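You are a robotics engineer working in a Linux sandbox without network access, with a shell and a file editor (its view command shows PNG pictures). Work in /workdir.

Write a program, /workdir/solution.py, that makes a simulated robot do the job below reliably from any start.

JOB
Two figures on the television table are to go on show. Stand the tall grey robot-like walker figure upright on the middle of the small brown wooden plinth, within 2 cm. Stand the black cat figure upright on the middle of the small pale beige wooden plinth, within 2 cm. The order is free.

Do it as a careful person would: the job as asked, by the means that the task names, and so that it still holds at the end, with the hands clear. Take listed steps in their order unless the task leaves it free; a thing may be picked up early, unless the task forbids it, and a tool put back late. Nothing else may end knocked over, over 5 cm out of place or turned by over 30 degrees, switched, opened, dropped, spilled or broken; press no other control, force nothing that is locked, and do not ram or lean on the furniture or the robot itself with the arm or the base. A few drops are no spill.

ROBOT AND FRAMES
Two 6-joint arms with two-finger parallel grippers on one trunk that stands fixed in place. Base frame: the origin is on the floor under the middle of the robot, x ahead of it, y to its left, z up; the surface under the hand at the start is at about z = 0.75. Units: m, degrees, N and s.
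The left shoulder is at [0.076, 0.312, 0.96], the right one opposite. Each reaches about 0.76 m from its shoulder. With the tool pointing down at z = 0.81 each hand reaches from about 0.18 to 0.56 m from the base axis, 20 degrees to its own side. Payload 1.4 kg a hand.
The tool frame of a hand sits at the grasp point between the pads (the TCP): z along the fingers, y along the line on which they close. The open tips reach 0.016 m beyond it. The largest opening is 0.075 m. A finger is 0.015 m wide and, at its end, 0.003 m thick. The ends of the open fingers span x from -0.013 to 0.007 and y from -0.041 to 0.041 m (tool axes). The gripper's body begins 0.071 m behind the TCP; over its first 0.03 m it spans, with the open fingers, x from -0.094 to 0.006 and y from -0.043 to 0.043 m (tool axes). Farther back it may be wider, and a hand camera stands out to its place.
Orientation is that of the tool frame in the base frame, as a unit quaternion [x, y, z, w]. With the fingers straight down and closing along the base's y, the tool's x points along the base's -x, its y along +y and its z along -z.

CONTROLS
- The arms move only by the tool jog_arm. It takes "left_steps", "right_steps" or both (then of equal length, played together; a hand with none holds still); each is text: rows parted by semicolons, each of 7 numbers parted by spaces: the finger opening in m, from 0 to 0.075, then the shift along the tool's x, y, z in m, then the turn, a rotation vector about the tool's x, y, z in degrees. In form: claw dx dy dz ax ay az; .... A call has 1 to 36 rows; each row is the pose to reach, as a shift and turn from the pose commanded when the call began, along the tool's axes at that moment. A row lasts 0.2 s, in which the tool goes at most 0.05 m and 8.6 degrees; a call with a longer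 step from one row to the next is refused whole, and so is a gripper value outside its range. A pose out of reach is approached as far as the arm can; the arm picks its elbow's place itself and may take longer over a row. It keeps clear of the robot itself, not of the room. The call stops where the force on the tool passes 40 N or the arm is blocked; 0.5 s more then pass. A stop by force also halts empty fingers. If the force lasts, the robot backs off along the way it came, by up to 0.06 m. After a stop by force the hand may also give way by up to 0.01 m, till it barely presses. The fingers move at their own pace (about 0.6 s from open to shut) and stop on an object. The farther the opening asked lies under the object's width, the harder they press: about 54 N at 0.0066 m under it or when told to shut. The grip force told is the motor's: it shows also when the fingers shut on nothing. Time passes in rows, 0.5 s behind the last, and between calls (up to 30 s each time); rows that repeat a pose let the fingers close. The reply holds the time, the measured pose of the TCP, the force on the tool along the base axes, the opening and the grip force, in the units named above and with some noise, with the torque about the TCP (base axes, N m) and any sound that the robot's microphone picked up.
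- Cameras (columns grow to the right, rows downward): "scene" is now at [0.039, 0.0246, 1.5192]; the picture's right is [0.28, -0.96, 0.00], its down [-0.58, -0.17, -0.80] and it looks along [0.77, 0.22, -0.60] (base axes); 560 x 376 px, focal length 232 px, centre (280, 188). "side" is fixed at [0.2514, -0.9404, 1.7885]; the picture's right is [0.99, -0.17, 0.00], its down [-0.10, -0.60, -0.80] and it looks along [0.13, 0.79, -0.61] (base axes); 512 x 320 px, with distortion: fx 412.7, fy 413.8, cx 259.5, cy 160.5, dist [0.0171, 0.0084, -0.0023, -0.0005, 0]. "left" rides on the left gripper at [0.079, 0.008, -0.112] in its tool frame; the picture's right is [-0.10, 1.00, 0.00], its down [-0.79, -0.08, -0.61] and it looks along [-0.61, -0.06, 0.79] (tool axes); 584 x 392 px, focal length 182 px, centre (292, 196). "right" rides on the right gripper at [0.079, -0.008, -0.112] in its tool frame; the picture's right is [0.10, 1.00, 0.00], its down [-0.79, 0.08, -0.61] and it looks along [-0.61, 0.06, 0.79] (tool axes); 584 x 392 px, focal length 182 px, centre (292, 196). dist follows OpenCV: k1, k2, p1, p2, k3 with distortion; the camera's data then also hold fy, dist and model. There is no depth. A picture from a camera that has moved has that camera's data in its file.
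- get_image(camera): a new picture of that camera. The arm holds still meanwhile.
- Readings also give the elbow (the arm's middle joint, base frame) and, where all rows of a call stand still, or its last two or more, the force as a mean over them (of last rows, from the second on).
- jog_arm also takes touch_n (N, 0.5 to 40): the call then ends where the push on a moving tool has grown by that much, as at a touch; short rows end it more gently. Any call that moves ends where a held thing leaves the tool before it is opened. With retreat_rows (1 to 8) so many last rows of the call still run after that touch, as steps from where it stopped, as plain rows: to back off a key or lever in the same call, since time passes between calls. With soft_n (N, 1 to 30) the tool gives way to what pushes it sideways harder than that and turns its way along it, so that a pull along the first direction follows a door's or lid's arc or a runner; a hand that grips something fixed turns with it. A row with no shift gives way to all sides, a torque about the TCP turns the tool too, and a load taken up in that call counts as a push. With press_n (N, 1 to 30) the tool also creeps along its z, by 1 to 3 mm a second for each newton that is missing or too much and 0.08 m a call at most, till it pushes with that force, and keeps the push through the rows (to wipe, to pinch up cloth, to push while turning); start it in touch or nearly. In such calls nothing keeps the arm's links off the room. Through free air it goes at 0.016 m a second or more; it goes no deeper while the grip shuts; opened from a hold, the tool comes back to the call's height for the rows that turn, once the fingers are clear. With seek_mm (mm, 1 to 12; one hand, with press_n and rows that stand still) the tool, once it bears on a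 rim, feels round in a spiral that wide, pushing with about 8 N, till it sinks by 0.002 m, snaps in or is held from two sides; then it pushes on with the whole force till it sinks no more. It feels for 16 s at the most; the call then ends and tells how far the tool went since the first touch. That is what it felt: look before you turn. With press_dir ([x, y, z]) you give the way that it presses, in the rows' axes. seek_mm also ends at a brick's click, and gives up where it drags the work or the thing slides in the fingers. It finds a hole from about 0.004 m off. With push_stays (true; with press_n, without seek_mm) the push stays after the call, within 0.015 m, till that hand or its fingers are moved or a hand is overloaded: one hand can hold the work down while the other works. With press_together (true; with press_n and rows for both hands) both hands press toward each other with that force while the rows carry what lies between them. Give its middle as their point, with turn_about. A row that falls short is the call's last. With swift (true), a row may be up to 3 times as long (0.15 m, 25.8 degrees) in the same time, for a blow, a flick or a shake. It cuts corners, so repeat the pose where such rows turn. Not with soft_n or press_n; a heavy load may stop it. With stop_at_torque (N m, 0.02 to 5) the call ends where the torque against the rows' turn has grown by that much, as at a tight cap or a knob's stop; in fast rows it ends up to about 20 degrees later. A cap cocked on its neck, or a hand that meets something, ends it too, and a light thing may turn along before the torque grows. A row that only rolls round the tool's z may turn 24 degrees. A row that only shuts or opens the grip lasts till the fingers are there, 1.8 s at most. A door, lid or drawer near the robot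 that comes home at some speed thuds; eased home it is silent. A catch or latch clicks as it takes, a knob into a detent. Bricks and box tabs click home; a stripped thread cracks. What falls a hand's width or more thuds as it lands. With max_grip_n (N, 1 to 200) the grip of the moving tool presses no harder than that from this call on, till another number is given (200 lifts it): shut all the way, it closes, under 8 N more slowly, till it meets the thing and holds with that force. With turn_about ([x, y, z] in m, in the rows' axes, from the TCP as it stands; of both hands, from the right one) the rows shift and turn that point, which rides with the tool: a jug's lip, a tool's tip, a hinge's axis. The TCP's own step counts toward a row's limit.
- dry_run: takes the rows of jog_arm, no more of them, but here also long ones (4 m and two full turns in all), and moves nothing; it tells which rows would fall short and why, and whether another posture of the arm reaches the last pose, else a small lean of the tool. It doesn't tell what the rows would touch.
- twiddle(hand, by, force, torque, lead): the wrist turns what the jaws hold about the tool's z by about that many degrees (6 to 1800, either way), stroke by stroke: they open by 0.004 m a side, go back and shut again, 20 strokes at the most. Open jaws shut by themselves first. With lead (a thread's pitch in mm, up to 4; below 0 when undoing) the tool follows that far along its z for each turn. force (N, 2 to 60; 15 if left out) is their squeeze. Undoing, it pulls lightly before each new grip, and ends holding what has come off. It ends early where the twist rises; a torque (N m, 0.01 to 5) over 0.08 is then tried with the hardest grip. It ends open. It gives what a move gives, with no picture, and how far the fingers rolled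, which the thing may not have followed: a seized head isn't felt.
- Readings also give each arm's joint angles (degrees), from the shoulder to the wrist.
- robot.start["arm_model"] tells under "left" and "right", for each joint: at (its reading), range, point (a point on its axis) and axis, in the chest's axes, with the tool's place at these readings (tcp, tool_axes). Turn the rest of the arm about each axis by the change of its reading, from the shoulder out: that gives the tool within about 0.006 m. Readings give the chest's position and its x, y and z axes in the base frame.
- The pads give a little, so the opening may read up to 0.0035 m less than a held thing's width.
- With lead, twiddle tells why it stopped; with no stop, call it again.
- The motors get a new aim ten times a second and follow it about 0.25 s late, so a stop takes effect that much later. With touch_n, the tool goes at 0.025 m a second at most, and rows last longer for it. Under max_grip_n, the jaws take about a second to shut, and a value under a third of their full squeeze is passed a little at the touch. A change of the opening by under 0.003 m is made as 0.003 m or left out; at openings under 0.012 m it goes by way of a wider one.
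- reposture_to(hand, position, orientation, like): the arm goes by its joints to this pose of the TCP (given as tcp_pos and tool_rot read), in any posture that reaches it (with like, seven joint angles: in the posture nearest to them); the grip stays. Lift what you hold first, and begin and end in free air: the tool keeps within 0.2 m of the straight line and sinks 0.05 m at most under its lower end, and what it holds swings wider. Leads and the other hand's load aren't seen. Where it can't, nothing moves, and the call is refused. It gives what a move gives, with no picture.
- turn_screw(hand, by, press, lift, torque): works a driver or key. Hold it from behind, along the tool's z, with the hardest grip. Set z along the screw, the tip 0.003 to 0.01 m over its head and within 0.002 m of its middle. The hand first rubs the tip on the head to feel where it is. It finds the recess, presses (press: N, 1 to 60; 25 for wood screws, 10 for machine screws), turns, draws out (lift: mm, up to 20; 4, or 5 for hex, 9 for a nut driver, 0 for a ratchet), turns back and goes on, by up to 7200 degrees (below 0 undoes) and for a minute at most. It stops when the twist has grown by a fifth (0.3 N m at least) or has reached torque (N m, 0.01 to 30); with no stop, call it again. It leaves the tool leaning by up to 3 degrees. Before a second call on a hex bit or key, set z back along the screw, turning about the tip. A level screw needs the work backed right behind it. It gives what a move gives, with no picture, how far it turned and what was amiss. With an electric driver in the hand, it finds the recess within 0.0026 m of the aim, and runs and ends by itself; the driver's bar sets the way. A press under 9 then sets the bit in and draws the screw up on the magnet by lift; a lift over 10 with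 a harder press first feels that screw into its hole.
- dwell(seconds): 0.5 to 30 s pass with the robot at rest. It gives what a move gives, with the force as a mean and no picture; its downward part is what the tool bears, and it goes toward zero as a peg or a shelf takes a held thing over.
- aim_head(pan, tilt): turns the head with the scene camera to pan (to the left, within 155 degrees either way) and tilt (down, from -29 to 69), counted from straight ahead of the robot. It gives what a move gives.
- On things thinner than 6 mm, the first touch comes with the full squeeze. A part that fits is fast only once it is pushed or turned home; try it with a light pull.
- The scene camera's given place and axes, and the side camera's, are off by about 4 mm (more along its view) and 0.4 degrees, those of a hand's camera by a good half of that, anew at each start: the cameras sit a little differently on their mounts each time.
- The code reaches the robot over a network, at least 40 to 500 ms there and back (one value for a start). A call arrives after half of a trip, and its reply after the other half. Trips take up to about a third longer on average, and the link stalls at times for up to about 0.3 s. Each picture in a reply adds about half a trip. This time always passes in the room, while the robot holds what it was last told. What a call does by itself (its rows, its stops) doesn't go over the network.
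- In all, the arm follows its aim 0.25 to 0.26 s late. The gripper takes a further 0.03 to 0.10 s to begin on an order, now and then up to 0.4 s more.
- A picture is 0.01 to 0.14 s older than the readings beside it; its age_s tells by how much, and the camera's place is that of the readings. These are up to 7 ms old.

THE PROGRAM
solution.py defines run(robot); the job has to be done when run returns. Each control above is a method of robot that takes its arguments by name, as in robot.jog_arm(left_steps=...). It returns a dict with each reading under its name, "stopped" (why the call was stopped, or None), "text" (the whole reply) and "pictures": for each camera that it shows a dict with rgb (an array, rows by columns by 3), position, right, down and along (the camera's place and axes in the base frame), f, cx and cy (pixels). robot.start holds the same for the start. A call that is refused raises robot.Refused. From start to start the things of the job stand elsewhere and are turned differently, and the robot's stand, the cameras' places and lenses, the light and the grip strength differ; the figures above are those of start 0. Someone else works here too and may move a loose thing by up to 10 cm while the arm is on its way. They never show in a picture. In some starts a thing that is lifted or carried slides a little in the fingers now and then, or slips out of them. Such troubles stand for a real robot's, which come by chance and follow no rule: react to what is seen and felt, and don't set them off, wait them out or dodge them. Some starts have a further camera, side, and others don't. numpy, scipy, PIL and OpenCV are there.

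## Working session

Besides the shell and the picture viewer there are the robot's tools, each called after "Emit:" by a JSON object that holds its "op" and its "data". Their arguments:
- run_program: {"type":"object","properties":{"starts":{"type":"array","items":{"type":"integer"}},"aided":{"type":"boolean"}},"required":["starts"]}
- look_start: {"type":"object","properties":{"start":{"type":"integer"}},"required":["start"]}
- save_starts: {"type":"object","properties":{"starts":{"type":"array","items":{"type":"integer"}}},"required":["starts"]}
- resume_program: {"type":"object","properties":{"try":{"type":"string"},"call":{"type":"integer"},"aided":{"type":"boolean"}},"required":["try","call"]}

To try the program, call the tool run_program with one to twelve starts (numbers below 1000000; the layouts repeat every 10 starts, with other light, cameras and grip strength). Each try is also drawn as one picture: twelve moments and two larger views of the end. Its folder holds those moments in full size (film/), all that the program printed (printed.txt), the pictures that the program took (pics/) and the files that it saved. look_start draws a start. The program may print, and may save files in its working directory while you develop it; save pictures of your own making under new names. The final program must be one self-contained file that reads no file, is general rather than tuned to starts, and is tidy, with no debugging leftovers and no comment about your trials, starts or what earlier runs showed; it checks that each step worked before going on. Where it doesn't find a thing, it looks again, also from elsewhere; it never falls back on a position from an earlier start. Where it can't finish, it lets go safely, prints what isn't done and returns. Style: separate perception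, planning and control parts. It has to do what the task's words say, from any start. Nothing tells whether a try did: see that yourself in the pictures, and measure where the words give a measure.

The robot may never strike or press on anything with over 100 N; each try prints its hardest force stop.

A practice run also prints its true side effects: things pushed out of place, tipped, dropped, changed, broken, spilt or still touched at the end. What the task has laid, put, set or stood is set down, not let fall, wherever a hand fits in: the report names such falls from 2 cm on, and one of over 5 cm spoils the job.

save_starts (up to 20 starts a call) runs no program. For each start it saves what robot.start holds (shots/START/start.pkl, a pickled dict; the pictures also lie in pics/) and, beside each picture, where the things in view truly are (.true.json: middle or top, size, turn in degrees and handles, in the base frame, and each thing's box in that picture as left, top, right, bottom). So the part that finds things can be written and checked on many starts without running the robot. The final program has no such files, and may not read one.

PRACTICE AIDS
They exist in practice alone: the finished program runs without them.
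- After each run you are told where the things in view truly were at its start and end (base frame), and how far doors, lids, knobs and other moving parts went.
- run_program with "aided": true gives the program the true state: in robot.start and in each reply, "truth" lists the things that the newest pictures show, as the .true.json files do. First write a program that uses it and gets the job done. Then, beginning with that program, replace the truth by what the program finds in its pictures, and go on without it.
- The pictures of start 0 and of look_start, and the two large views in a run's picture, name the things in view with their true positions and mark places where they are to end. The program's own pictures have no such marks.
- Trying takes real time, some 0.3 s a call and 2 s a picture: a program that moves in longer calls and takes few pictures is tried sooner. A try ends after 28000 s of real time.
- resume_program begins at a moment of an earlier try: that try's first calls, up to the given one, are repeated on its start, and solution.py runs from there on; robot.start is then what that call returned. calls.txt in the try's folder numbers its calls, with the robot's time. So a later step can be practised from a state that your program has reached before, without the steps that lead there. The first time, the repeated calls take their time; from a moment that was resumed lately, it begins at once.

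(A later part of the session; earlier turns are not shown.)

```bash
cd /workdir; cat src/d_perception*
```

```text
# ======================================================================================
# Perception: evidence in a picture, and the poses of the things that explain it
# ======================================================================================

# Each colour: ranges of the green level, of log(red / green) and of log(green / blue).
COLOURS = {
    "black": ((14, 100), (-0.15, 0.15), (-0.15, 0.13)),
    "grey": ((85, 300), (-0.12, 0.10), (-0.12, 0.10)),
    "taupe": ((30, 170), (-0.05, 0.22), (-0.03, 0.22)),
    "white": ((90, 300), (-0.15, 0.20), (-0.15, 0.25)),
    "yellow": ((80, 300), (-0.20, 0.35), (0.30, 2.50)),
    "wood": ((42, 170), (0.20, 0.52), (0.18, 0.60)),
    "brown": ((32, 135), (0.21, 0.68), (0.13, 0.62)),
    "beige": ((80, 300), (-0.08, 0.32), (0.11, 0.75)),
}
SMALL_MARKS = ("yellow", "white")
DIRECTIONS = 12
LAYER = {colour: DIRECTIONS + k for k, colour in enumerate(COLOURS)}
GRAIN = DIRECTIONS + len(COLOURS)
BACKGROUND, HIDDEN = 254, 255

Template = namedtuple("Template", "points layers weights shown")
Sighting = namedtuple("Sighting", "pose score shown")


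def band(value, low, high, softness):
    return np.clip(np.minimum(value - low, high - value) / softness + 0.5, 0, 1)


def colour_layers(image):
    """How well each pixel matches each colour, once the camera's cast is taken out."""
    logs = np.log(image + 8)
    level, warm, yellow = image[..., 1], logs[..., 0] - logs[..., 1], logs[..., 1] - logs[..., 2]
    neutral = (level > 35) & (level < 215) & (np.abs(warm) < 0.25) & (np.abs(yellow) < 0.2)
    if neutral.sum() > 500:
        warm = warm - np.percentile(warm[neutral], 20)
        yellow = yellow - np.percentile(yellow[neutral], 20)
    return [band(np.log(level + 1), np.log(levels[0]), np.log(levels[1]), 0.4)
            * band(warm, *warms, 0.12) * band(yellow, *yellows, 0.12)
            for levels, warms, yellows in COLOURS.values()]


def edge_layers(image):
    """Contrast across each direction, and last the contrast across any."""
    scale = 8 * (cv2.GaussianBlur(image, (0, 0), 2.5) + 12)
    dx, dy = cv2.Sobel(image, -1, 1, 0) / scale, cv2.Sobel(image, -1, 0, 1) / scale
    xx, xy, yy = (dx * dx).mean(2), (dx * dy).mean(2), (dy * dy).mean(2)
    strength = np.log1p(np.sqrt(xx + yy) / 0.03)
    cos, sin = (xx - yy) / (xx + yy + 1e-6), 2 * xy / (xx + yy + 1e-6)
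    angles = np.linspace(0, 2 * np.pi, DIRECTIONS, endpoint=False)
    return [strength * np.maximum(0, cos * np.cos(a) + sin * np.sin(a)) for a in angles], strength


class View:
    """One picture with its camera. `screens` are convex point sets of the robot that hide things."""

    def __init__(self, picture, screens=()):
        self.eye = np.array(picture["position"], float)
        self.axes = np.array([picture["right"], picture["down"], picture["along"]], float)
        self.focal, self.centre = picture["f"], np.array([picture["cx"], picture["cy"]]) - 0.5
        self.rows, self.columns = picture["rgb"].shape[:2]
        image = picture["rgb"].astype(np.float32)
        if "dist" in picture:
            lens, ideal = (np.array([[self.focal, 0, self.centre[0]], [0, fy, self.centre[1]], [0, 0, 1]])
                           for fy in (picture["fy"], self.focal))
            image = cv2.undistort(image, lens, np.array(picture["dist"]), None, ideal)
        image = cv2.GaussianBlur(image, (0, 0), 0.6)
        edges, grain = edge_layers(image)
        self._layers = {0: np.array(edges + colour_layers(image) + [grain], np.float32)}
        self.screened = np.zeros((2 * self.rows, 2 * self.columns), np.uint8)
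        for points in screens:
            if ((points - self.eye) @ self.axes[2]).min() > 0.01:
                self._paint(self.screened, cv2.convexHull(self.pixels(points).astype(np.float32))[:, 0], 1)

    def pixels(self, points):
        local = (points - self.eye) @ self.axes.T
        return self.centre + self.focal * local[..., :2] / np.maximum(local[..., 2:], 0.01)

    def rays(self, pixels):
        """Directions through pixels, scaled to a depth of one."""
        return np.c_[(pixels - self.centre) / self.focal, np.ones(len(pixels))] @ self.axes

    def layers(self, blur):
        if blur not in self._layers:
            self._layers[blur] = np.array([cv2.GaussianBlur(layer, (0, 0), blur) for layer in self._layers[0]])
        return self._layers[blur]

    @staticmethod
    def _paint(labels, outline, label):
        cv2.fillConvexPoly(labels, np.round((2 * outline + 0.5) * 16).astype(np.int32), label, shift=4)

    def _label_at(self, labels, pixels):
        inside = ((pixels > 2) & (pixels < [self.columns - 3, self.rows - 3])).all(1)
        column, row = np.round(2 * pixels * inside[:, None] + 0.5).astype(int).T
        return np.where(inside, labels[row, column], HIDDEN)

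    def template(self, shape, pose, others=None, samples=150, screens=True):
        """Points of a thing at about this pose, each with the evidence that it should show."""
        drawn = []
        for thing, at in [(shape, pose)] + [item for item in (others or {}).items() if item[0] is not shape]:
            foot_seen_from_above = (self.eye - at[:3, 3]) @ at[:3, 2] > 0
            for k, part in enumerate(thing.parts):
                points = place(at, part.points)
                pixels = self.pixels(points)
                rim = cv2.convexHull(pixels.astype(np.float32), returnPoints=False)[:, 0]
                distance = np.linalg.norm(points.mean(0) - self.eye) + 0.04 * (k == 0 and foot_seen_from_above)
                if thing is shape or ((points - self.eye) @ self.axes[2]).min() > 0.01:
                    drawn.append((distance, k if thing is shape else HIDDEN, rim, pixels[rim]))
        labels = np.full(self.screened.shape, BACKGROUND, np.uint8)
        for _, label, _, outline in sorted(drawn, key=lambda item: -item[0]):
            self._paint(labels, outline, label)
        if screens:
            labels[self.screened > 0] = HIDDEN

        whole = cv2.convexHull(self.pixels(place(pose, shape.hull)).astype(np.float32))[:, 0]
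        low, high = np.maximum(whole.min(0), 0), np.minimum(whole.max(0), [self.columns, self.rows])
        if (high - low < 4).any():
            return None
        spacing = max(1.0, np.sqrt(np.prod(high - low) / (2 * samples)))
        to_own = np.linalg.inv(pose)
        depths = np.array([(place(pose, part.points.mean(0)) - self.eye) @ self.axes[2] for part in shape.parts])
        colours = np.array([LAYER[part.colour] for part in shape.parts])

        def lifted(pixels, depth):
            return place(to_own, self.eye + self.rays(pixels) * np.reshape(depth, (-1, 1)))

        edges, rings, rim_count = [], [], 0
        for _, k, rim, outline in (item for item in drawn if item[1] != HIDDEN):
            part, sides = shape.parts[k], np.roll(outline, -1, 0) - outline
            lengths = np.linalg.norm(sides, axis=1) + 1e-9
            way = np.arange(0, lengths.sum(), spacing)
            side = np.searchsorted(np.cumsum(lengths), way, "right")
            share = ((way - np.cumsum(lengths)[side]) / lengths[side] + 1)[:, None]
            pixels = outline[side] + share * sides[side]
            start, end = rim[side], np.roll(rim, -1)[side]
            points = part.points[start] + share * (part.points[end] - part.points[start])
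            normals = np.c_[sides[side, 1], -sides[side, 0]] / lengths[side, None]
            inner, outer = (self._label_at(labels, pixels + d * normals) for d in (-0.7, 1.2))
            exposed = part.exposed[start] & part.exposed[end]
            rim_count += (exposed & ((inner == k) | (inner == HIDDEN))).sum()
            kept = exposed & (inner == k) & (outer != HIDDEN)
            direction = np.round(np.arctan2(normals[:, 1], normals[:, 0]) / np.pi * DIRECTIONS) % DIRECTIONS
            crease = np.append(colours, -1)[np.minimum(outer, len(colours))] == colours[k]
            edges.append(np.c_[points, direction, np.where(crease, 0.35, 1.0)][kept])
            beyond = pixels + (1.5 + spacing / 2) * normals
            kept &= self._label_at(labels, beyond) == BACKGROUND
            depth = (place(pose, points[kept]) - self.eye) @ self.axes[2]
            rings.append(np.c_[lifted(beyond[kept], depth), np.tile([colours[k], 1.0], (kept.sum(), 1))])
        edges, rings = np.vstack(edges), np.vstack(rings)

        grid = np.stack(np.meshgrid(*(np.arange(a, b, spacing) for a, b in zip(low, high))), -1).reshape(-1, 2)
        owner = self._label_at(labels, grid)
        grid, owner = grid[owner < BACKGROUND], owner[owner < BACKGROUND]
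        if len(edges) < 15 or len(grid) < 15:
            return None
        mark = np.isin(colours[owner], [LAYER[colour] for colour in SMALL_MARKS])
        fill = np.c_[lifted(grid, depths[owner]), colours[owner], np.where(mark, 3.0, 1.0)]
        core = np.all([self._label_at(labels, grid + d) == owner for d in 2 * np.r_[np.eye(2), -np.eye(2)]], axis=0)
        smooth = np.c_[fill[core, :3], np.tile([GRAIN, 1.0], (core.sum(), 1))]

        groups = [(edges, 1.0), (fill, 1.0), (rings, -0.6), (smooth, -0.4)]
        rows = np.vstack([rows * [1, 1, 1, 1, weight / rows[:, 4].sum()] for rows, weight in groups if len(rows)])
        return Template(rows[:, :3], rows[:, 3], rows[:, 4], len(edges) / rim_count)

    def scores(self, template, positions, rotations, blur):
        """How well the picture bears out the template at each of many poses."""
        turned = np.swapaxes(self.axes @ rotations, -1, -2).astype(np.float32)
        origins = ((positions - self.eye) @ self.axes.T).astype(np.float32)
        local = template.points.astype(np.float32) @ turned + origins[:, None]
        zoom = np.float32(self.focal) / np.maximum(local[..., 2], np.float32(0.01))
        columns = np.clip(local[..., 0] * zoom + np.float32(self.centre[0]), 0, self.columns - 1)
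        rows = np.clip(local[..., 1] * zoom + np.float32(self.centre[1]), 0, self.rows - 1)
        rows += (template.layers * self.rows).astype(np.float32)
        values = cv2.remap(self.layers(blur).reshape(-1, self.columns), columns, rows, cv2.INTER_LINEAR)
        return values @ template.weights.astype(np.float32)


def fit(view, shape, guess, doubt, blurs, others=None, pivot=None, spin=20.0, draws=500):
    """The best pose near a guess, by the cross-entropy method, or None if nothing of it shows.

    `doubt` holds the standard deviations of a shift and of a turn about `pivot`, along and about
    the base axes; `spin` is that of a turn of the thing about its own axis.
    """
    pivot = guess[:3, 3] if pivot is None else pivot
    scale = np.r_[doubt, spin]

    def poses(steps):
        steps = steps * scale
        swing = Rotation.from_rotvec(steps[:, 3:6], degrees=True).as_matrix()
        own = Rotation.from_rotvec(steps[:, 6:] * UP, degrees=True).as_matrix()
        return pivot + swing @ (guess[:3, 3] - pivot) + steps[:, :3], swing @ guess[:3, :3] @ own

    random = np.random.default_rng(0)
    mean, spread, pose = np.zeros(7), np.eye(7), guess
    for blur in blurs:
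        template = view.template(shape, pose, others)
        if template is None:
            return None
        for _ in range(5):
            steps = random.multivariate_normal(mean, spread, draws)
            merit = view.scores(template, *poses(steps), blur) - 0.005 * (steps ** 2).sum(1)
            best = steps[np.argsort(-merit)[:draws // 12]]
            mean, spread = best.mean(0), 1.3 * np.cov(best.T) + 0.1 * spread
        spread = 2 * spread + 0.003 * np.eye(7)
        pose = frame(*(item[0] for item in poses(mean[None])))
    return rate(view, shape, pose, others)


def rate(view, shape, pose, others=None):
    """The sighting of a thing at exactly this pose."""
    template = view.template(shape, pose, others)
    if template is None:
        return None
    filling = template._replace(weights=np.maximum(template.weights, 0) * (template.layers >= DIRECTIONS))
    score, colour = (view.scores(t, pose[None, :3, 3], pose[:3, :3], 0)[0] for t in (template, filling))
    return Sighting(pose, float(score * min(1, 0.3 + 1.5 * colour)), template.shown)


def search(view, shape, area, height, others=None, candidates=4):
    """Sightings, best first, of a thing standing at `height` within area = (x0, x1, y0, y1)."""
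    lines = [np.arange(low, high, 0.006) for low, high in (area[:2], area[2:])]
    peaks = []
    for xs, ys in itertools.product(*(np.array_split(values, len(values) // 44 + 1) for values in lines)):
        positions = np.stack(np.meshgrid(xs, ys, [height]), -1).reshape(-1, 3)
        for yaw in np.arange(0, shape.symmetry, 30):
            template = view.template(shape, frame(positions.mean(0), turn("z", yaw)), samples=60, screens=False)
            if template is not None:
                scores = view.scores(template, positions, turn("z", yaw), 1)
                peaks += [(scores[k], yaw, positions[k]) for k in np.argsort(-scores)[:40]]
    spots, tried = [], []
    for _, yaw, position in sorted(peaks, key=lambda peak: -peak[0]):
        near = [other for other, spot in tried if np.linalg.norm(spot - position) < 0.03]
        if not near and len(spots) < candidates:
            spots.append(position)
        elif not (np.linalg.norm(spots[0] - position) < 0.02 and len(near) < 3
                  and all(45 < (yaw - other) % 360 < shape.symmetry - 45 for other in near)):
            continue
        tried.append((yaw, position))
    found = [fit(view, shape, frame(position, turn("z", yaw)), [0.01, 0.01, 0, 0, 0, 0], (1, 0), others, draws=200)
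             for yaw, position in tried]
    return sorted((seen for seen in found if seen), key=lambda seen: -seen.score)


def find(view, shape, area, others, least_shown=0.3):
    """The pose of a thing that stands free on the table within the area, or None."""
    for seen in search(view, shape, area, TABLE_Z, others):
        free = all(apart(seen.pose, pose) > 0.04 or pose[2, 3] > TABLE_Z + 0.015 for pose in others.values())
        if seen.score > shape.least_score and seen.shown > least_shown and free:
            return seen.pose
    return None


def find_again(view, shape, pose, others):
    """The pose of a thing that stood at `pose`: that one while it is hidden, None if it is gone."""
    seen = fit(view, shape, pose, [0.004, 0.004, 0, 0, 0, 0], (1, 0), others, spin=5, draws=200)
    if seen and seen.shown > 0.7 and seen.score > shape.least_score:
        return seen.pose
    x, y = pose[:2, 3]
    found = find(view, shape, (x - 0.12, x + 0.12, y - 0.12, y + 0.12), others, least_shown=0.7)
    if found is not None and apart(found, pose) > 0.01:
        return found
    return None if seen and seen.shown > 0.7 and seen.score < 0.6 * shape.least_score else pose


def find_on_plinth(view, figure, things):
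    """The pose of a figure that stands on its plinth, if it does, given where the plinth was."""
    plinth = things[PLINTH_OF[figure]]
    x, y = plinth[:2, 3]
    area = (x - 0.03, x + 0.03, y - 0.03, y + 0.03)
    for seen in search(view, figure, area, TABLE_Z + PLINTH_HEIGHT, without(things, figure), candidates=1):
        if seen.score > figure.least_score and apart(seen.pose, plinth) < 0.03:
            return seen.pose
    return None
```

```bash
cd /workdir; cat src/e_planning* src/f_control*
```

```text
# ======================================================================================
# Planning: which figure first, with which hand, and by which way
# ======================================================================================

CARRY_HEIGHT = 0.026        # of a carried figure's foot over the table
HOVER = 0.018               # and over a plinth
EDGE_ZONE = 0.085           # nearer than this to a plinth's middle, a foot may be over its edge
STANDOFF = 0.11             # from where the hand starts towards a figure
ROOMY, TIGHT = 0.04, 0.006  # clearances that cost nothing, and that rule a way out

Grip = namedtuple("Grip", "cost figure hand handle pose")
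Carry = namedtuple("Carry", "cost stops")


def park_joints(hand):
    return inverse(hand, frame([0.27, 0.44 * SIDE[hand], 1.22], tool_rotation(34 * SIDE[hand], 35)))


def peering_joints(hand):
    """With these the hand's camera looks down on the table from its side."""
    return inverse(hand, frame([0.29, 0.2 * SIDE[hand], 1.19], tool_rotation(-24 * SIDE[hand], 46)))


def backed_off(pose, back, up=0.0):
    """The tool's pose drawn back level, and raised."""
    return shifted(pose, up * UP - back * turn("z", heading(pose[:3, 2]))[:, 0])


def gripping_pose(handle, pose, rotation):
    return frame(place(pose, handle.point) - rotation @ handle.seat, rotation)


def clearance(spheres, things):
    gaps = [(shape.distance(place(np.linalg.inv(pose), spheres[:, :3])) - spheres[:, 3]).min()
            for shape, pose in things.items()]
    return min(gaps, default=np.inf)


def tightness(gap):
    return np.inf if gap < TIGHT else 10 * max(0, 1 - gap / ROOMY) ** 2


def posture_cost(hand, joints, things):
    """Grows as the arm gets near a thing or the table, or is nearly stretched."""
    if joints is None:
        return np.inf
    spheres = arm_spheres(hand, joints)
    gap = min(clearance(spheres, things), 2 * ((spheres[:, 2] - spheres[:, 3]).min() - TABLE_Z - 0.018))
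    return tightness(gap) + 3 * max(0, 1 - (joints[2] - LOWEST[2]) / 40) ** 2


def way_cost(hand, poses, things):
    worst = 0
    for pose in poses:
        worst = max(worst, posture_cost(hand, inverse(hand, pose), things))
        if worst == np.inf:
            break
    return worst


def swing_cost(hand, start, end, things):
    return max(posture_cost(hand, joints, things) for joints in np.linspace(start, end, 9))


def hidden(eye, point, spheres):
    """Whether any of the spheres lies on the line from the eye to the point."""
    sight = point - eye
    along = np.clip((spheres[:, :3] - eye) @ sight / (sight @ sight), 0, 1)
    return (np.linalg.norm(eye + along[:, None] * sight - spheres[:, :3], axis=1) < spheres[:, 3] + 0.01).any()


def plan_entry(hand, standoff, things):
    """The cost of the best way between the parked arm and a pose, and the waypoint that it passes."""
    best = np.inf, None
    for back, up in ((0.03, 0.07), (0.05, 0.12), (0, 0.12), (0.09, 0.16), (0.06, 0.03)):
        entry = backed_off(standoff, back, up)
        cost = way_cost(hand, line(standoff, entry, 0.03), things)
        if cost < best[0]:
            cost = max(cost, swing_cost(hand, park_joints(hand), inverse(hand, entry), things))
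            best = min(best, (cost, entry), key=lambda item: item[0])
        if best[0] < 0.1:
            break
    return best


def plan_exit(hand, pose, things):
    """Poses by which the open hand leaves a figure, up to one from which it can swing to its park."""
    near = [shape for shape, at in things.items() if apart(at, pose) < 0.06]
    ways = [backed_off(pose, back, up) for back, up in ((0.08, 0.03), (0.06, 0.06), (0.02, 0.09), (0, 0.05))]
    ways = [way for way in ways if inverse(hand, way) is not None]
    if not ways:
        return []
    clear = min(ways, key=lambda way: round(min(way_cost(hand, line(pose, way, 0.03), without(things, *near)), 99)))
    entry = plan_entry(hand, clear, things)[1]
    return [clear] if entry is None else [clear, entry]


def aligned_grip(grip, seen):
    """The planned grip, set square to the figure as the hand sees it, as far as the arm's reach allows."""
    for share in (1, 0.5, 0):
        rotation = between(np.eye(4), frame(UP, levelling(seen).T), share)[:3, :3] @ grip.pose[:3, :3]
        goal = gripping_pose(grip.handle, seen, rotation)
        if posture_cost(grip.hand, inverse(grip.hand, goal), {}) < 1:
            break
    return goal


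def nearest_plinth(pose, things):
    return min((apart(pose, things[plinth]) for plinth in PLINTH_OF.values() if plinth in things), default=1.0)


def carried(pose, things):
    """A figure upright at this place, low over the table but clear of the plinths."""
    height = np.interp(nearest_plinth(pose, things), [0.09, 0.14], [PLINTH_HEIGHT + HOVER, CARRY_HEIGHT])
    return frame([*pose[:2, 3], TABLE_Z + height], levelling(pose) @ pose[:3, :3])


def lifted(hand, pose, things):
    """Where a figure is after the lift, which also draws it in a little."""
    return carried(shifted(pose, 0.015 * turn("z", heading(shoulder(hand) - pose[:3, 3]))[:, 0]), things)


def plan_grips(figure, things, failed):
    """The ways to take a standing figure, best first. Those like a failed one come later."""
    pose, rest, grips = things[figure], without(things, figure), []
    for hand, offset, (rank, handle) in itertools.product(SIDE, (0, 12, -12, 24, -24, 38, -38),
                                                          enumerate(figure.handles)):
        rotation = tool_rotation(heading(pose[:3, 3] - shoulder(hand)) + offset, handle.pitch)
        grip = gripping_pose(handle, pose, rotation)
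        way = [lifted(hand, pose, things) @ np.linalg.inv(pose) @ grip, grip]
        way += line(grip, backed_off(grip, STANDOFF), 0.04)
        cost = way_cost(hand, way, rest) + abs(offset) / 40 + 0.15 * rank
        cost += sum(other.figure is figure and other.pose[:3, 2] @ grip[:3, 2] > 0.99 for other in failed)
        if cost < np.inf:
            grips.append(Grip(cost, figure, hand, handle, grip))
    return sorted(grips, key=lambda grip: grip.cost)


def leg_cost(figure, hand, hold, start, end, things):
    """Cost of carrying a figure straight between two poses; `hold` is its pose in the tool's frame."""
    poses, tool = [carried(pose, things) for pose in line(start, end, 0.025)], np.linalg.inv(hold)
    things = without(things, figure, PLINTH_OF[figure])
    gap = clearance(np.vstack([moved_spheres(pose, figure.spheres) for pose in poses]), things)
    gap = max(gap, TIGHT) if gap > clearance(moved_spheres(start, figure.spheres), things) - 0.001 else gap
    cost = tightness(gap)
    return cost if cost == np.inf else max(cost, way_cost(hand, [pose @ tool for pose in poses], things))


def stages(start, via, end):
    """Where to pause and look: often, but never with the foot over the plinth's edge, where it couldn't stand."""
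    corners = [start, via] if apart(via, end) > EDGE_ZONE else [start]
    distance = apart(corners[-1], end)
    if distance > EDGE_ZONE + 0.015:
        corners.append(between(end, corners[-1], EDGE_ZONE / distance))
    return [pose for a, b in zip(corners, corners[1:]) for pose in line(a, b, 0.058)] + [end]


def plan_carry(figure, hand, hold, start, things, eye):
    """The best poses for a lifted figure to pass, the last one over its plinth, or None."""
    plinth = things[PLINTH_OF[figure]][:3, 3]
    rest, tool = without(things, figure, PLINTH_OF[figure]), np.linalg.inv(hold)
    radial = heading(plinth - shoulder(hand)) - heading((start @ tool)[:3, 2])
    ends = []
    for offset in (0, 15, -15, 30, -30, 45, -45):
        end = carried(frame(plinth, turn("z", radial + offset) @ start[:3, :3]), things)
        down = shifted(end, -HOVER * UP) @ tool
        cost = way_cost(hand, [end @ tool, down] + line(down, backed_off(down, 0.08, 0.04), 0.03), rest)
        if cost < np.inf:
            spheres = arm_spheres(hand, inverse(hand, down))
            rim = plinth + [[-0.035, 0, 0.03], [-0.01, 0.03, 0.03], [-0.01, -0.03, 0.03]]
            cost += 0.7 * sum(hidden(eye, point, spheres) for point in rim)
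            ends.append((cost + abs(offset) / 60, end))
    best = Carry(np.inf, None)
    for end_cost, end in sorted(ends, key=lambda item: item[0])[:3]:
        across = turn("z", heading(end[:3, 3] - start[:3, 3]))[:, 1]
        for aside, share in [(0, 0.5)] + list(itertools.product((0.04, -0.04, 0.08, -0.08, 0.13, -0.13),
                                                                (0.5, 0.2, 0.8))):
            cost = end_cost + 8 * abs(aside)
            via = shifted(between(start, end, share), aside * across)
            if cost < best.cost and (aside == 0 or apart(via, end) > EDGE_ZONE):
                cost += max(leg_cost(figure, hand, hold, *leg, things) for leg in ((start, via), (via, end)))
                best = min(best, Carry(cost, stages(start, via, end)), key=lambda carry: carry.cost)
    return best if best.stops else None


def plan_move(figure, things, eye, failed):
    """The best grip for taking a figure to its plinth, with the cost of the whole move, or None."""
    best, tried = None, dict.fromkeys(SIDE, 0)
    for grip in plan_grips(figure, things, failed):
        if tried[grip.hand] == 4 or (best and grip.cost > best.cost):
            continue
        cost = grip.cost + plan_entry(grip.hand, backed_off(grip.pose, STANDOFF), things)[0]
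        if cost == np.inf:
            continue
        tried[grip.hand] += 1
        hold = np.linalg.inv(grip.pose) @ things[figure]
        carry = plan_carry(figure, grip.hand, hold, lifted(grip.hand, things[figure], things), things, eye)
        if carry and (not best or cost + carry.cost < best.cost):
            best = grip._replace(cost=cost + carry.cost)
    return best


def on_plinth(figure, things):
    """The pose in which a figure is to end."""
    return shifted(things[PLINTH_OF[figure]], PLINTH_HEIGHT * UP)


def plan_next(figures, things, eye, failed):
    """The grip to begin with, such that the figure still to come can be moved as well."""
    options = []
    for figure in figures:
        first = plan_move(figure, things, eye, failed)
        if first:
            later = [plan_move(other, {**things, figure: on_plinth(figure, things)}, eye, failed)
                     for other in figures if other is not figure]
            options.append((first.cost + sum(move.cost if move else 100 for move in later), first))
    return min(options, key=lambda option: option[0])[1] if options else None


# ======================================================================================
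# Control: the link to the robot, and arms that close the loop round their soft joints
# ======================================================================================

DEAD_BAND = np.array([0.2, 0.45, 0.3, 0.35, 0.3, 0.22])  # by which each joint trails its command
GIVE = np.array([0.77, 0.35, 4.4])  # of shoulder, elbow and wrist, in degrees for each newton metre
MOST_ROWS = 36


class Setback(Exception):
    """A step did not work out."""


class Stopped(Setback):
    """The robot ended a move early."""


class Link:
    """The robot and its latest readings."""

    def __init__(self, robot):
        self.robot, self.readings = robot, dict(robot.start)

    def call(self, control, **arguments):
        try:
            reply = getattr(self.robot, control)(**arguments)
        except self.robot.Refused as refusal:
            raise Setback(f"{control} was refused: {refusal}") from None
        self.readings.update(reply)
        return reply

    def picture(self, camera):
        return self.call("get_image", camera=camera)["pictures"][camera]


class Arm:
    """One arm. Rows count from the commanded pose, so that is kept track of, as the joints' `aim`."""

    def __init__(self, link, hand):
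        self.link, self.hand, self.opening, self.load = link, hand, OPEN, 0
        self.aim, self.slack = self.joints, np.zeros(6)

    def _read(self, name):
        return self.link.readings[f"{self.hand}_{name}"]

    @property
    def pose(self):
        return frame(self._read("tcp_pos"), Rotation.from_quat(self._read("tool_rot")).as_matrix())

    @property
    def joints(self):
        solved = inverse(self.hand, self.pose)
        return np.delete(self._read("joint angles"), 2) if solved is None else solved

    @property
    def gap(self):
        return self._read("finger_gap")

    @property
    def holding(self):
        return self.opening + 0.0015 < self.gap < OPEN - 0.01

    @property
    def parked(self):
        return np.abs(self.joints - park_joints(self.hand)).max() < 5

    def _droop(self, joints):
        """By how much each joint gives way under the load."""
        pose, points = linkage(self.hand, joints)
        levers = (pose[:3, 3] - points[:3]) @ turn("z", -SIDE[self.hand] * joints[0])[:, 0]
        return self.load * np.r_[0, GIVE * levers, 0, 0]

    def _send(self, aims):
        """Command these joint angles one after the other, in rows that are short enough."""
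        aims = np.vstack([np.linspace(a, b, len(line(forward(self.hand, a), forward(self.hand, b), 0.035)) + 1)[1:]
                          for a, b in zip([self.aim, *aims], aims)])
        for first in range(0, len(aims), MOST_ROWS):
            batch, origin = aims[first:first + MOST_ROWS], np.linalg.inv(forward(self.hand, self.aim))
            steps = [origin @ forward(self.hand, aim) for aim in batch]
            rows = [[self.opening, *step[:3, 3], *rotation_vector(step[:3, :3])] for step in steps]
            text = ";".join(" ".join(f"{value:.5f}" for value in row) for row in rows)
            reply = self.link.call("jog_arm", **{f"{self.hand}_steps": text})
            self.aim = batch[-1]
            if reply["stopped"] or any("out of reach" in key for key in reply):
                self.load *= self.holding
                self.aim, self.slack = self.joints - self._droop(self.joints), np.zeros(6)
                raise Stopped(f"the {self.hand} arm didn't get through: {reply['stopped'] or 'out of reach'}")

    def _follow(self, path):
        """Pass these joint angles, with each joint commanded ahead by as much as it trails."""
        last = self.joints
        rest, aims = self.aim - last + self._droop(last) - self.slack, []
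        for joints in path:
            moving = np.abs(joints - last) > 0.08
            self.slack = np.where(moving, np.sign(joints - last) * DEAD_BAND, self.slack)
            last = np.where(moving, joints, last)
            aims.append(np.clip(joints + rest - self._droop(joints) + self.slack, LOWEST - 0.7, HIGHEST + 0.7))
        self._send(aims)

    def _straight(self, goal, step):
        path = [inverse(self.hand, pose) for pose in line(self.pose, goal, step)]
        if any(joints is None for joints in path):
            raise Setback(f"the {self.hand} arm can't reach there")
        self._follow(path)

    def swing(self, goal):
        """Go through free air, with all joints turning evenly."""
        poses = [forward(self.hand, joints) for joints in np.linspace(self.joints, goal, 30)]
        count = max(len(line(a, b, 0.001)) for a, b in zip(poses, poses[1:]))
        self._follow(np.linspace(self.joints, goal, count + 1)[1:])

    def go(self, goal, within=0.002, step=0.012, leg=0.06):
        """Go straight to a pose, in legs between which the sag is made up for, and settle there."""
        for waypoint in line(self.pose, goal, leg):
            self._straight(waypoint, step)
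        for _ in range(4):
            if np.linalg.norm(self.pose[:3, 3] - goal[:3, 3]) > within:
                self._straight(goal, step)

    def bear(self, weight):
        """Take up a weight or hand it over, without moving."""
        before = self._droop(self.joints)
        self.load = weight
        self._send(np.linspace(self.aim, self.aim + before - self._droop(self.joints), 4)[1:])

    def lower(self, least, most):
        """Go down till what is held stands on something. Tells whether it does."""
        start, behind = self.pose, 0
        if least > 0.003:
            self._straight(shifted(start, -least * UP), 0.005)
        while start[2, 3] - self.pose[2, 3] < most:
            height = self.pose[2, 3]
            self._straight(frame([*start[:2, 3], height - 0.003], start[:3, :3]), 0.01)
            behind = max(0, behind + 0.002 - (height - self.pose[2, 3]))
            if behind > 0.0045:
                return True
        return False

    def set_fingers(self, opening):
        self.opening = opening
        self._send([self.aim] * 3)

    def park(self):
        """Swing aside, and there let the commanded pose be known exactly again."""
        if self.pose[2, 3] < TABLE_Z:
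            x, y = self.pose[:2, 3]
            self.go(frame([x - 0.03, y, TABLE_Z + 0.065], turn("y", -10) @ self.pose[:3, :3]), 0.02, 0.03)
        joints = park_joints(self.hand)
        self.swing(joints)
        pose = forward(self.hand, joints)
        self.link.call("reposture_to", hand=self.hand, position=pose[:3, 3].tolist(),
                       orientation=Rotation.from_matrix(pose[:3, :3]).as_quat().tolist(),
                       like=np.insert(joints, 2, 0).tolist())
        self.aim, self.slack = joints, np.zeros(6)
```

```bash
cd /workdir; cat src/g_task*; cat dev/trace.py; cat dev/S.py; cat dev/build.sh
```

```text
# ======================================================================================
# The task
# ======================================================================================

WORK_AREA, NEAR_AREA = (0.3, 0.82, -0.4, 0.55), (0.3, 0.68, -0.4, 0.55)
LOOSE_THINGS = {CAT: WORK_AREA, WALKER: WORK_AREA, BEIGE_PLINTH: NEAR_AREA, BROWN_PLINTH: NEAR_AREA}
OBSTACLES = {LOUDSPEAKER: (0.55, 0.95, -0.45, 0.45), CARD: WORK_AREA}
HEAD_POSES = ({"pan": 8, "tilt": 45}, {"pan": -20, "tilt": 36}, {"pan": 32, "tilt": 52})
MOVED = 0.012        # a shift that calls for a new plan
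WELL_PLACED = 0.012  # from the middle of the plinth
ROUNDS = 24


def stands_on_plinth(figure, things):
    plinth = PLINTH_OF[figure]
    return (figure in things and plinth in things and apart(things[figure], things[plinth]) < 0.03
            and abs(things[figure][2, 3] - TABLE_Z - PLINTH_HEIGHT) < 0.001)


def unfinished(things):
    return [figure for figure, plinth in PLINTH_OF.items()
            if not (stands_on_plinth(figure, things) and apart(things[figure], things[plinth]) < WELL_PLACED)]


class Lookout:
    """Keeps track of where the things are."""

    def __init__(self, link, arms):
        self.link, self.arms, self.things, self.eye = link, arms, {}, None

    def view(self, camera="scene"):
        if camera in self.arms:
            arm = self.arms[camera]
            return View(self.link.picture(camera), finger_screens(arm.pose, arm.gap))
        screens = [points for arm in self.arms.values() for points in arm_screens(arm.hand, arm.joints)]
        return View(self.link.picture(camera), screens)

    def missing(self):
        return [shape for shape in LOOSE_THINGS if shape not in self.things]

    def survey(self):
        """Find everything anew, with the arms parked. What doesn't show is looked for from elsewhere."""
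        before, self.things = self.things, {}
        for head_pose in HEAD_POSES:
            self.link.call("aim_head", **head_pose)
            view = self.view()
            self.eye = view.eye
            self.recognise(view, before)
            if not self.missing():
                break
        if head_pose is not HEAD_POSES[0]:
            self.link.call("aim_head", **HEAD_POSES[0])
        if self.missing():
            self.look_from_elsewhere(before)
        self.things = {**without(before, *LOOSE_THINGS), **self.things}

    def recognise(self, view, before):
        """Add what this view shows. A plinth under its figure is taken to be where it was."""
        for figure, plinth in PLINTH_OF.items():
            if plinth in before and plinth not in self.things and figure not in self.things:
                pose = find_on_plinth(view, figure, before)
                if pose is not None:
                    self.things.update({figure: pose, plinth: before[plinth]})
        for shape, area in without({**LOOSE_THINGS, **OBSTACLES}, *self.things).items():
            pose = find(view, shape, area, self.things)
            if pose is not None:
                self.things[shape] = pose

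    def look_from_elsewhere(self, before):
        """Let the other cameras tell where to look closer with the head's, which is the most exact."""
        scene = self.view()
        for camera in ["side"] * ("side" in self.link.robot.start["pictures"]) + list(self.arms):
            view = self.view(camera) if camera == "side" else self.peer(self.arms[camera])
            for shape in self.missing():
                hint = find(view, shape, LOOSE_THINGS[shape], self.things)
                if hint is not None:
                    seen = fit(scene, shape, hint, [0.02, 0.02, 0, 0, 0, 0], (2, 1, 0), self.things)
                    self.things[shape] = seen.pose if seen and seen.score > 0.6 * shape.least_score else hint
            if not self.missing():
                return

    def peer(self, arm):
        """A view of the table from a raised hand."""
        arm.swing(peering_joints(arm.hand))
        view = self.view(arm.hand)
        arm.park()
        return view

    def check(self, view, shapes, needed):
        """Look again at these things. Tells whether any was moved. One that is gone is forgotten."""
        moved = False
        for shape in shapes:
            pose = find_again(view, shape, self.things[shape], without(self.things, shape))
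            if pose is None:
                del self.things[shape]
            else:
                moved |= apart(pose, self.things[shape]) > MOVED
                self.things[shape] = pose
        for shape in needed:
            if shape not in self.things:
                raise Setback(f"the {shape.name} is no longer where it was")
        return moved

    def loose(self):
        """The things that stand free on the table."""
        covered = [PLINTH_OF[figure] for figure in PLINTH_OF if stands_on_plinth(figure, self.things)]
        return [shape for shape in LOOSE_THINGS if shape in self.things and shape not in covered
                and self.things[shape][2, 3] < TABLE_Z + 0.005]

    def from_hand(self, arm, figure, guess, shift, swing):
        """Where the hand's camera sees a figure, by the arm's own reckoning."""
        view = self.view(arm.hand)
        for scale, sunk in ((1, 0), (2, 0), (2, 0.025)):
            seen = fit(view, figure, shifted(guess, -sunk * UP), scale * np.repeat([shift, swing], 3), (4, 2, 1, 0),
                       pivot=arm.pose[:3, 3], spin=8 * scale)
            if seen and seen.score > 0.7 * figure.least_score:
                return seen.pose
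        raise Setback(f"the {arm.hand} hand doesn't see the {figure.name}")


class Transfer:
    """One figure's way from the table to its plinth."""

    def __init__(self, lookout, grip):
        self.lookout, self.grip, self.arm = lookout, grip, lookout.arms[grip.hand]
        self.figure, self.plinth = grip.figure, PLINTH_OF[grip.figure]
        self.hold = None    # the figure's true pose, from the tool's as it is read
        self.grasp = None   # its pose in the tool's frame, as the hand's camera sees it
        self.refuge = None  # the last place on its way where it could stand

    @property
    def pose(self):
        return self.arm.pose @ self.hold

    def believe(self, position):
        self.hold = np.linalg.inv(self.arm.pose) @ frame(position, self.pose[:3, :3])

    def run(self):
        self.take()
        self.lift()
        for _ in range(3):
            self.carry()
            if self.set_down():
                self.let_go()
                return
        raise Setback(f"the {self.plinth.name} keeps being moved")

    def take(self):
        """Come up to the figure in stages, steering by the hand's camera, and grip it."""
        arm, figure, lookout, grip = self.arm, self.figure, self.lookout, self.grip
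        standoff = backed_off(grip.pose, STANDOFF)
        arm.swing(inverse(arm.hand, plan_entry(arm.hand, standoff, lookout.things)[1]))
        self.expect_no_change()
        arm.go(standoff, within=0.005, step=0.02)
        seen = lookout.things[figure]
        for back, shift, swing in ((0.055, 0.01, 4), (0, 0.005, 2)):
            self.expect_no_change()
            seen = lookout.from_hand(arm, figure, seen, shift, swing)
            arm.go(backed_off(aligned_grip(grip, seen), back))
        for _ in range(3):
            seen = lookout.from_hand(arm, figure, seen, 0.004, 1.5)
            goal = gripping_pose(grip.handle, seen, arm.pose[:3, :3])
            if np.linalg.norm(goal[:3, 3] - arm.pose[:3, 3]) < 0.004:
                break
            arm.go(goal)
        arm.set_fingers(grip.handle.squeeze)
        self.feel()
        self.grasp = np.linalg.inv(arm.pose) @ lookout.from_hand(arm, figure, seen, 0.003, 1.5)
        self.hold = np.linalg.inv(arm.pose) @ lookout.things[figure]

    def expect_no_change(self):
        if self.lookout.check(self.lookout.view(), self.lookout.loose(), (self.figure, self.plinth)):
            raise Setback("something was moved")

    def feel(self):
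        if not self.arm.holding:
            raise Setback(f"the fingers don't hold the {self.figure.name}")

    def look_at_grasp(self):
        """See whether the figure has slid in the fingers, and allow for that."""
        arm, point = self.arm, self.grip.handle.point
        grasp = np.linalg.inv(arm.pose) @ self.lookout.from_hand(arm, self.figure, arm.pose @ self.grasp, 0.003, 2)
        slide = np.linalg.norm(place(grasp, point) - place(self.grasp, point))
        if slide > 0.006 or grasp[:3, 2] @ self.grasp[:3, 2] < np.cos(np.radians(6)):
            self.hold, self.grasp = self.hold @ np.linalg.inv(self.grasp) @ grasp, grasp

    def look(self):
        """See how the figure sits in the hand and where it is. Tells whether another thing was moved."""
        figure, lookout = self.figure, self.lookout
        self.look_at_grasp()
        view = lookout.view()
        seen = fit(view, figure, self.pose, [0.005, 0.005, 0, 1.5, 1.5, 0], (1, 0), lookout.things, spin=5)
        if seen and seen.score > 0.7 * figure.least_score and seen.shown > 0.12:
            self.believe(seen.pose[:3, 3])
        lookout.things[figure] = self.pose
        return lookout.check(view, [shape for shape in lookout.loose() if shape is not figure], (self.plinth,))

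    def bring(self, goal, within, step):
        """Move the figure to a pose. After a stop that leaves it in the hand, go on from the right height."""
        arm = self.arm
        try:
            arm.go(goal @ np.linalg.inv(self.hold), within, step, leg=0.12)
        except Stopped:
            self.feel()
            self.look_at_grasp()
            tool = goal @ np.linalg.inv(self.hold)
            arm.go(frame([*arm.pose[:2, 3], tool[2, 3]], tool[:3, :3]), 0.01, 0.008)
            arm.go(tool, 2 * within, step)
        self.feel()

    def lift(self):
        self.refuge = carried(self.pose, self.lookout.things)
        self.arm.bear(self.figure.weight)
        self.bring(lifted(self.arm.hand, self.pose, self.lookout.things), 0.008, 0.008)
        self.look()

    def carry(self):
        """Go to over the plinth, looking after each stage and planning anew if anything was moved."""
        stops, things = [], self.lookout.things
        for _ in range(20):
            if nearest_plinth(self.pose, things) > EDGE_ZONE - 0.007:
                self.refuge = carried(self.pose, things)
            if not stops:
                start = carried(self.pose, things)
                plan = plan_carry(self.figure, self.arm.hand, self.hold, start, things, self.lookout.eye)
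                if plan is None:
                    raise Setback(f"there is no way to the {self.plinth.name}")
                stops = plan.stops
            self.bring(carried(stops.pop(0), things), 0.006, 0.014)
            if self.look():
                stops = []
            elif not stops:
                return
        raise Setback(f"the {self.figure.name} doesn't get to its plinth")

    def set_down(self):
        """Centre the figure over the plinth and lower it till it stands. False if the plinth was moved."""
        things, top = self.lookout.things, TABLE_Z + PLINTH_HEIGHT
        for _ in range(3):
            if apart(self.pose, things[self.plinth]) > 0.003:
                self.bring(frame([*things[self.plinth][:2, 3], top + 0.012], self.pose[:3, :3]), 0.002, 0.006)
                if self.look():
                    return False
            height = self.pose[2, 3] - top
            if self.arm.lower(height - 0.006, height + 0.018):
                self.arm.bear(0)
                self.feel()
                self.believe([*self.pose[:2, 3], top])
                self.look()
                if apart(self.pose, things[self.plinth]) < 0.007:
                    return True
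                self.arm.bear(self.figure.weight)
            self.bring(frame([*self.pose[:2, 3], top + 0.012], self.pose[:3, :3]), 0.003, 0.006)
        raise Setback(f"the {self.figure.name} doesn't come to stand on its plinth")

    def let_go(self):
        self.lookout.things[self.figure] = frame([*self.pose[:2, 3], TABLE_Z + PLINTH_HEIGHT],
                                                 levelling(self.pose) @ self.pose[:3, :3])
        self.arm.set_fingers(OPEN)

    def abandon(self):
        """Stand a lifted figure where it is safe, and open the fingers without sweeping a lost one aside."""
        arm = self.arm
        if arm.holding and arm.load and apart(self.pose, self.refuge) > 0.02:
            attempt(arm.go, self.refuge @ np.linalg.inv(self.hold), 0.006)
        if arm.holding and arm.load:
            attempt(arm.lower, 0, 0.08) or attempt(arm.lower, 0, 0.04)
            attempt(arm.bear, 0)
        arm.load = 0
        if arm.opening < OPEN:
            if self.hold is not None and not arm.holding:
                attempt(arm.go, backed_off(arm.pose, 0.01, 0.03), 0.01)
            attempt(arm.set_fingers, OPEN)


def attempt(step, *arguments):
    """Take a step that may fail. Tells whether it got through."""
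    try:
        step(*arguments)
    except Setback as setback:
        print(f"Setback: {setback}.")
        return False
    return True


def withdraw(arm, things):
    """Draw the open hand away from whatever is between its fingers, and park it."""
    if not arm.parked:
        for pose in plan_exit(arm.hand, arm.pose, things):
            arm.go(pose, within=0.01, step=0.02)
        arm.park()


def run(robot):
    link = Link(robot)
    arms = {hand: Arm(link, hand) for hand in SIDE}
    lookout, failed = Lookout(link, arms), []
    for arm in arms.values():
        attempt(arm.park) or attempt(arm.park)
    attempt(lookout.survey)
    for _ in range(ROUNDS):
        figures = [figure for figure in unfinished(lookout.things)
                   if figure in lookout.things and PLINTH_OF[figure] in lookout.things]
        grip = plan_next(figures, lookout.things, lookout.eye, failed)
        if grip is None:
            break
        transfer = Transfer(lookout, grip)
        if not attempt(transfer.run):
            transfer.abandon()
            failed += [grip] * (transfer.hold is None)
        attempt(withdraw, transfer.arm, lookout.things) or attempt(withdraw, transfer.arm, lookout.things)
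        attempt(lookout.survey)
    for figure in unfinished(lookout.things):
        print(f"Not done: the {figure.name} isn't seen on the middle of the {PLINTH_OF[figure].name}.")




# ---------------------------------------------------------------- dev trace
import pickle, time, traceback
LOG, _T = [], {}
def _tp(t):
    if 'figure' in t['name']:
        R=turn('z',t['yaw']-90);off=[0,-.0025,0] if 'cat' in t['name'] else [0,0,0]
        return frame(np.array(t['centre'])+R@off-[0,0,t['size'][2]/2],R)
    return frame(np.array(t['centre'])-[0,0,t['size'][2]/2],turn('z',t['yaw']))
def _f(v,k=1000): return '['+' '.join('%.0f'%(x*k) for x in v)+']'
def _say(*a):
    print('#%d t%.0f'%(_T['n'],_T['link'].readings.get('time_s',0)),*a)
def _tr(shape,pose):
    nm={CAT:'cat figure',WALKER:'walker figure'}.get(shape,'plinth' if 'plinth' in shape.name else '')
    c=[t for t in _T.get('truth',[]) if t['name']==nm and t['size'][2]<.2]
    if not c: return ''
    t=min(c,key=lambda t:apart(_tp(t),pose))
    return 'err %s tilt %s'%(_f(pose[:3,3]-_tp(t)[:3,3]),t.get('tilt'))
_call=Link.call
def _c(self,control,**a):
    _T['link']=self;_T['n']=_T.get('n',0)+1
    w=time.time();r=_call(self,control,**a);w=time.time()-w
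    if r.get('truth') and (control!='get_image' or a['camera']=='scene'): _T['truth']=r['truth']
    LOG.append(dict(n=_T['n'],control=control,args=a,reply=r,state={k:v for k,v in self.readings.items() if k not in('pictures','truth','text','arm_model')},notes=[],wall=w))
    for k in r:
        if 'sound' in k or 'reach' in k: _say('  !',k,r[k])
    if r.get('stopped'): _say('  ! stopped',r['stopped'])
    return r
Link.call=_c
_fit=fit
def fit(view,shape,guess,doubt,blurs,others=None,**k):
    s=_fit(view,shape,guess,doubt,blurs,others,**k)
    if s and LOG[-1]['args'].get('camera') in SIDE: _T['hand']=s.pose
    if not _T.get('quiet'):
        LOG[-1]['notes'].append((shape.name,guess,s and tuple(s),{o.name:p for o,p in (others or {}).items()}))
        _say('   fit',LOG[-1]['args'].get('camera'),shape.name,s and 'score %.2f shown %.2f at %s d %s lean %.1f %s'%(s.score,s.shown,_f(s.pose[:3,3]),_f(s.pose[:3,3]-guess[:3,3]),lean(s.pose),_tr(shape,s.pose)))
    return s
_search=search
def search(view,shape,area,*a,**k):
    _T['quiet']=1;r=_search(view,shape,area,*a,**k);_T['quiet']=0
    if r: LOG[-1]['notes'].append((shape.name,r[0].pose,tuple(r[0]),{}))
    _say('   search',shape.name,*['%.2f/%.2f %s y%.0f'%(s.score,s.shown,_f(s.pose[:2,3]),heading(s.pose[:3,0])) for s in r[:3]],r and _tr(shape,r[0].pose))
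    return r
def _wrap(cls,name,show=None):
    f=getattr(cls,name)
    def g(self,*a,**k):
        n=_T.get('n',0)
        if not show and _T.get('link'): _say(cls.__name__+'.'+name)
        r=f(self,*a,**k)
        if show: _say(' ',name,'(%d calls)'%(_T['n']-n),show(self,r,*a))
        return r
    setattr(cls,name,g)
_wrap(Arm,'go',lambda s,r,g,*a:'%s at %s off %s %.1fdeg J3 %.0f lag %s F %s'%(s.hand,_f(s.pose[:3,3]),_f(s.pose[:3,3]-g[:3,3]),np.linalg.norm(rotation_vector(s.pose[:3,:3].T@g[:3,:3])),s.joints[2],_f(s.aim-s.joints,10),_f(s._read('ft_force'),1)))
_wrap(Arm,'lower',lambda s,r,*a:'%s -> %s at %s'%(_f(a[:2]),r,_f(s.pose[:3,3])))
_wrap(Arm,'set_fingers',lambda s,r,*a:'gap %.4f at %s'%(s.gap,_f(s.pose[:3,3])))
_wrap(Arm,'park',lambda s,r,*a:s.hand)
for _k,_v in list(vars(Transfer).items()):
    if _k in('take','lift','carry','set_down','let_go','abandon'): _wrap(Transfer,_k)
_wrap(Transfer,'look',lambda s,r:'head in hand %s gap %.1f foot %s lean %.1f %s'%(_f(place(np.linalg.inv(s.arm.pose)@_T['hand'],s.grip.handle.point)),s.arm.gap*1000,_f(s.pose[:3,3]),lean(s.pose),_tr(s.figure,s.pose)))
_plan=plan_next
def plan_next(*a):
    g=_plan(*a)
    _say('PLAN',g and '%s %s cost %.1f pitch %.0f az %.0f'%(g.figure.name,g.hand,g.cost,np.degrees(np.arcsin(-g.pose[2,2])),heading(g.pose[:3,2])))
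    return g
_run=run
def run(robot):
    import builtins,io,contextlib
    out=io.StringIO();t0=time.process_time();w0=time.time()
    try:
        with contextlib.redirect_stdout(out): _run(robot)
    except BaseException: out.write(traceback.format_exc())
    pickle.dump(LOG,open('log.pkl','wb'));open('trace.txt','w').write(out.getvalue())
    print('\n'.join(l[:150] for l in out.getvalue().split('\n') if l and (l[0]!='#' or ' ! ' in l))[-900:],'| calls',_T['n'],'cpu %.0f wall %.0f'%(time.process_time()-t0,time.time()-w0))
import os,glob
os.environ['OMP_NUM_THREADS']=os.environ['OPENBLAS_NUM_THREADS']='1'
exec(compile(''.join(open(f).read() for f in sorted(glob.glob('/workdir/src/*.py'))),'/workdir/solution.py','exec'))
import pickle,json,time,sys
cv2.setNumThreads(1)
from u import tile,save,gam,load
def tpose(t):
    if 'figure' in t['name']:
        R=turn('z',t['yaw']-90);off=[0,-.0025,0] if 'cat' in t['name'] else [0,0,0]
        return frame(np.array(t['centre'])+R@off-[0,0,t['size'][2]/2],R)
    return frame(np.array(t['centre'])-[0,0,t['size'][2]/2],turn('z',t['yaw']))
def truth(T):
    W={};pl=sorted([t for t in T if t['name']=='plinth'],key=lambda t:t['centre'][1])
    if len(pl)==2: W[BEIGE_PLINTH],W[BROWN_PLINTH]=tpose(pl[0]),tpose(pl[1])
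    for t in T:
        if t['name']=='cat figure':W[CAT]=tpose(t)
        if t['name']=='walker figure' and t['size'][2]<.2:W[WALKER]=tpose(t)
    return W
def shot(i):
    d=f'/workdir/shots/{i}';return pickle.load(open(d+'/start.pkl','rb')),truth(json.load(open(d+'/pics/000_scene.true.json'))['things'])
SHOTS=sorted(int(os.path.basename(d)) for d in glob.glob('/workdir/shots/*'))
def overlay(pic,items,K=3,pad=10,view=None,crop=True):
    v=view or View(pic);im=cv2.resize(gam(pic['rgb'],.7),None,fx=K,fy=K,interpolation=cv2.INTER_CUBIC);U=[]
    for sh,po in items:
        t=v.template(sh,po,samples=1000)
        U.append(v.pixels(place(po,sh.hull)))
        if t is None: continue
        for u in ((v.pixels(place(po,t.points[t.layers<12]))+.5)*K).astype(int): im[u[1],u[0]]=(0,255,0)
    if crop:
        U=np.vstack(U);lo=np.maximum((U.min(0)-pad)*K,0).astype(int);hi=((U.max(0)+pad)*K).astype(int);im=im[lo[1]:hi[1],lo[0]:hi[0]]
    return np.ascontiguousarray(im[::-1,::-1] if pic['down'][2]>0 else im)
SHAPES={s.name:s for s in list(globals().values()) if isinstance(s,Shape)}
def rlog(run):
    d=f'/workdir/runs/{run}';return {e['n']:e for e in pickle.load(open(d+'/log.pkl','rb'))}
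def st_pose(e,h): return frame(e['state'][h+'_tcp_pos'],Rotation.from_quat(e['state'][h+'_tool_rot']).as_matrix())
def st_joints(e,h):
    q=inverse(h,st_pose(e,h));return np.delete(e['state'][h+'_joint angles'],2) if q is None else q
def eview(e):
    c=e['args']['camera'];p=e['reply']['pictures'][c]
    sc=finger_screens(st_pose(e,c),e['state'][c+'_finger_gap']) if c in SIDE else [x for h in SIDE for x in arm_screens(h,st_joints(e,h))]
    return p,View(p,sc)
def show(e,K=2,box=None,scr=True,items=None):
    p,v=eview(e)
    items=items if items is not None else [(SHAPES[n],s[0]) for n,g,s,o in e['notes'] if s]
    im=overlay(dict(p,down=[0,0,-1]),items,K,view=v,crop=False)
    if scr:
        m=cv2.resize(v.screened,(im.shape[1],im.shape[0]),interpolation=cv2.INTER_NEAREST)
        im[cv2.morphologyEx(m,cv2.MORPH_GRADIENT,np.ones((2,2)))>0]=(255,0,255)
    if box: im=im[box[1]*K:box[3]*K,box[0]*K:box[2]*K]
    im=np.ascontiguousarray(im[::-1,::-1] if p['down'][2]>0 else im)
    cv2.putText(im,str(e['n']),(5,18),0,.6,(255,255,0),2);return im
def jl(L,a,b,h):
    np.set_printoptions(precision=1,suppress=True,linewidth=200)
    for n in range(a,b+1):
        e=L[n]
        if e['control']!='jog_arm': continue
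        rows=e['args'].get(h+'_steps','').split(';');last=np.array(rows[-1].split(),float)
        R=st_pose(L[n-1],h)[:3,:3];s=e['state']
        t=[(x['name'][:3],x['centre'],x['tilt']) for x in e['reply'].get('truth',[]) if 'figure' in x['name'] and x['size'][2]<.2 and np.hypot(*(np.array(x['centre'])-s[h+'_tcp_pos'])[:2])<.12]
        print(n,'t',s['time_s'],len(rows),'cmd',R@last[1:4]*1000,'at',np.array(s[h+'_tcp_pos'])*1000,st_joints(e,h)[1:4],'F',s[h+'_ft_force'],'gap',s[h+'_finger_gap'],t,(e['reply']['stopped'] or '')[:40])
cd /workdir; cat src/*.py > solution.py; [ "$1" = dev ] && cat dev/trace.py >> solution.py; python3 -c "import solution" && rm -rf __pycache__
```

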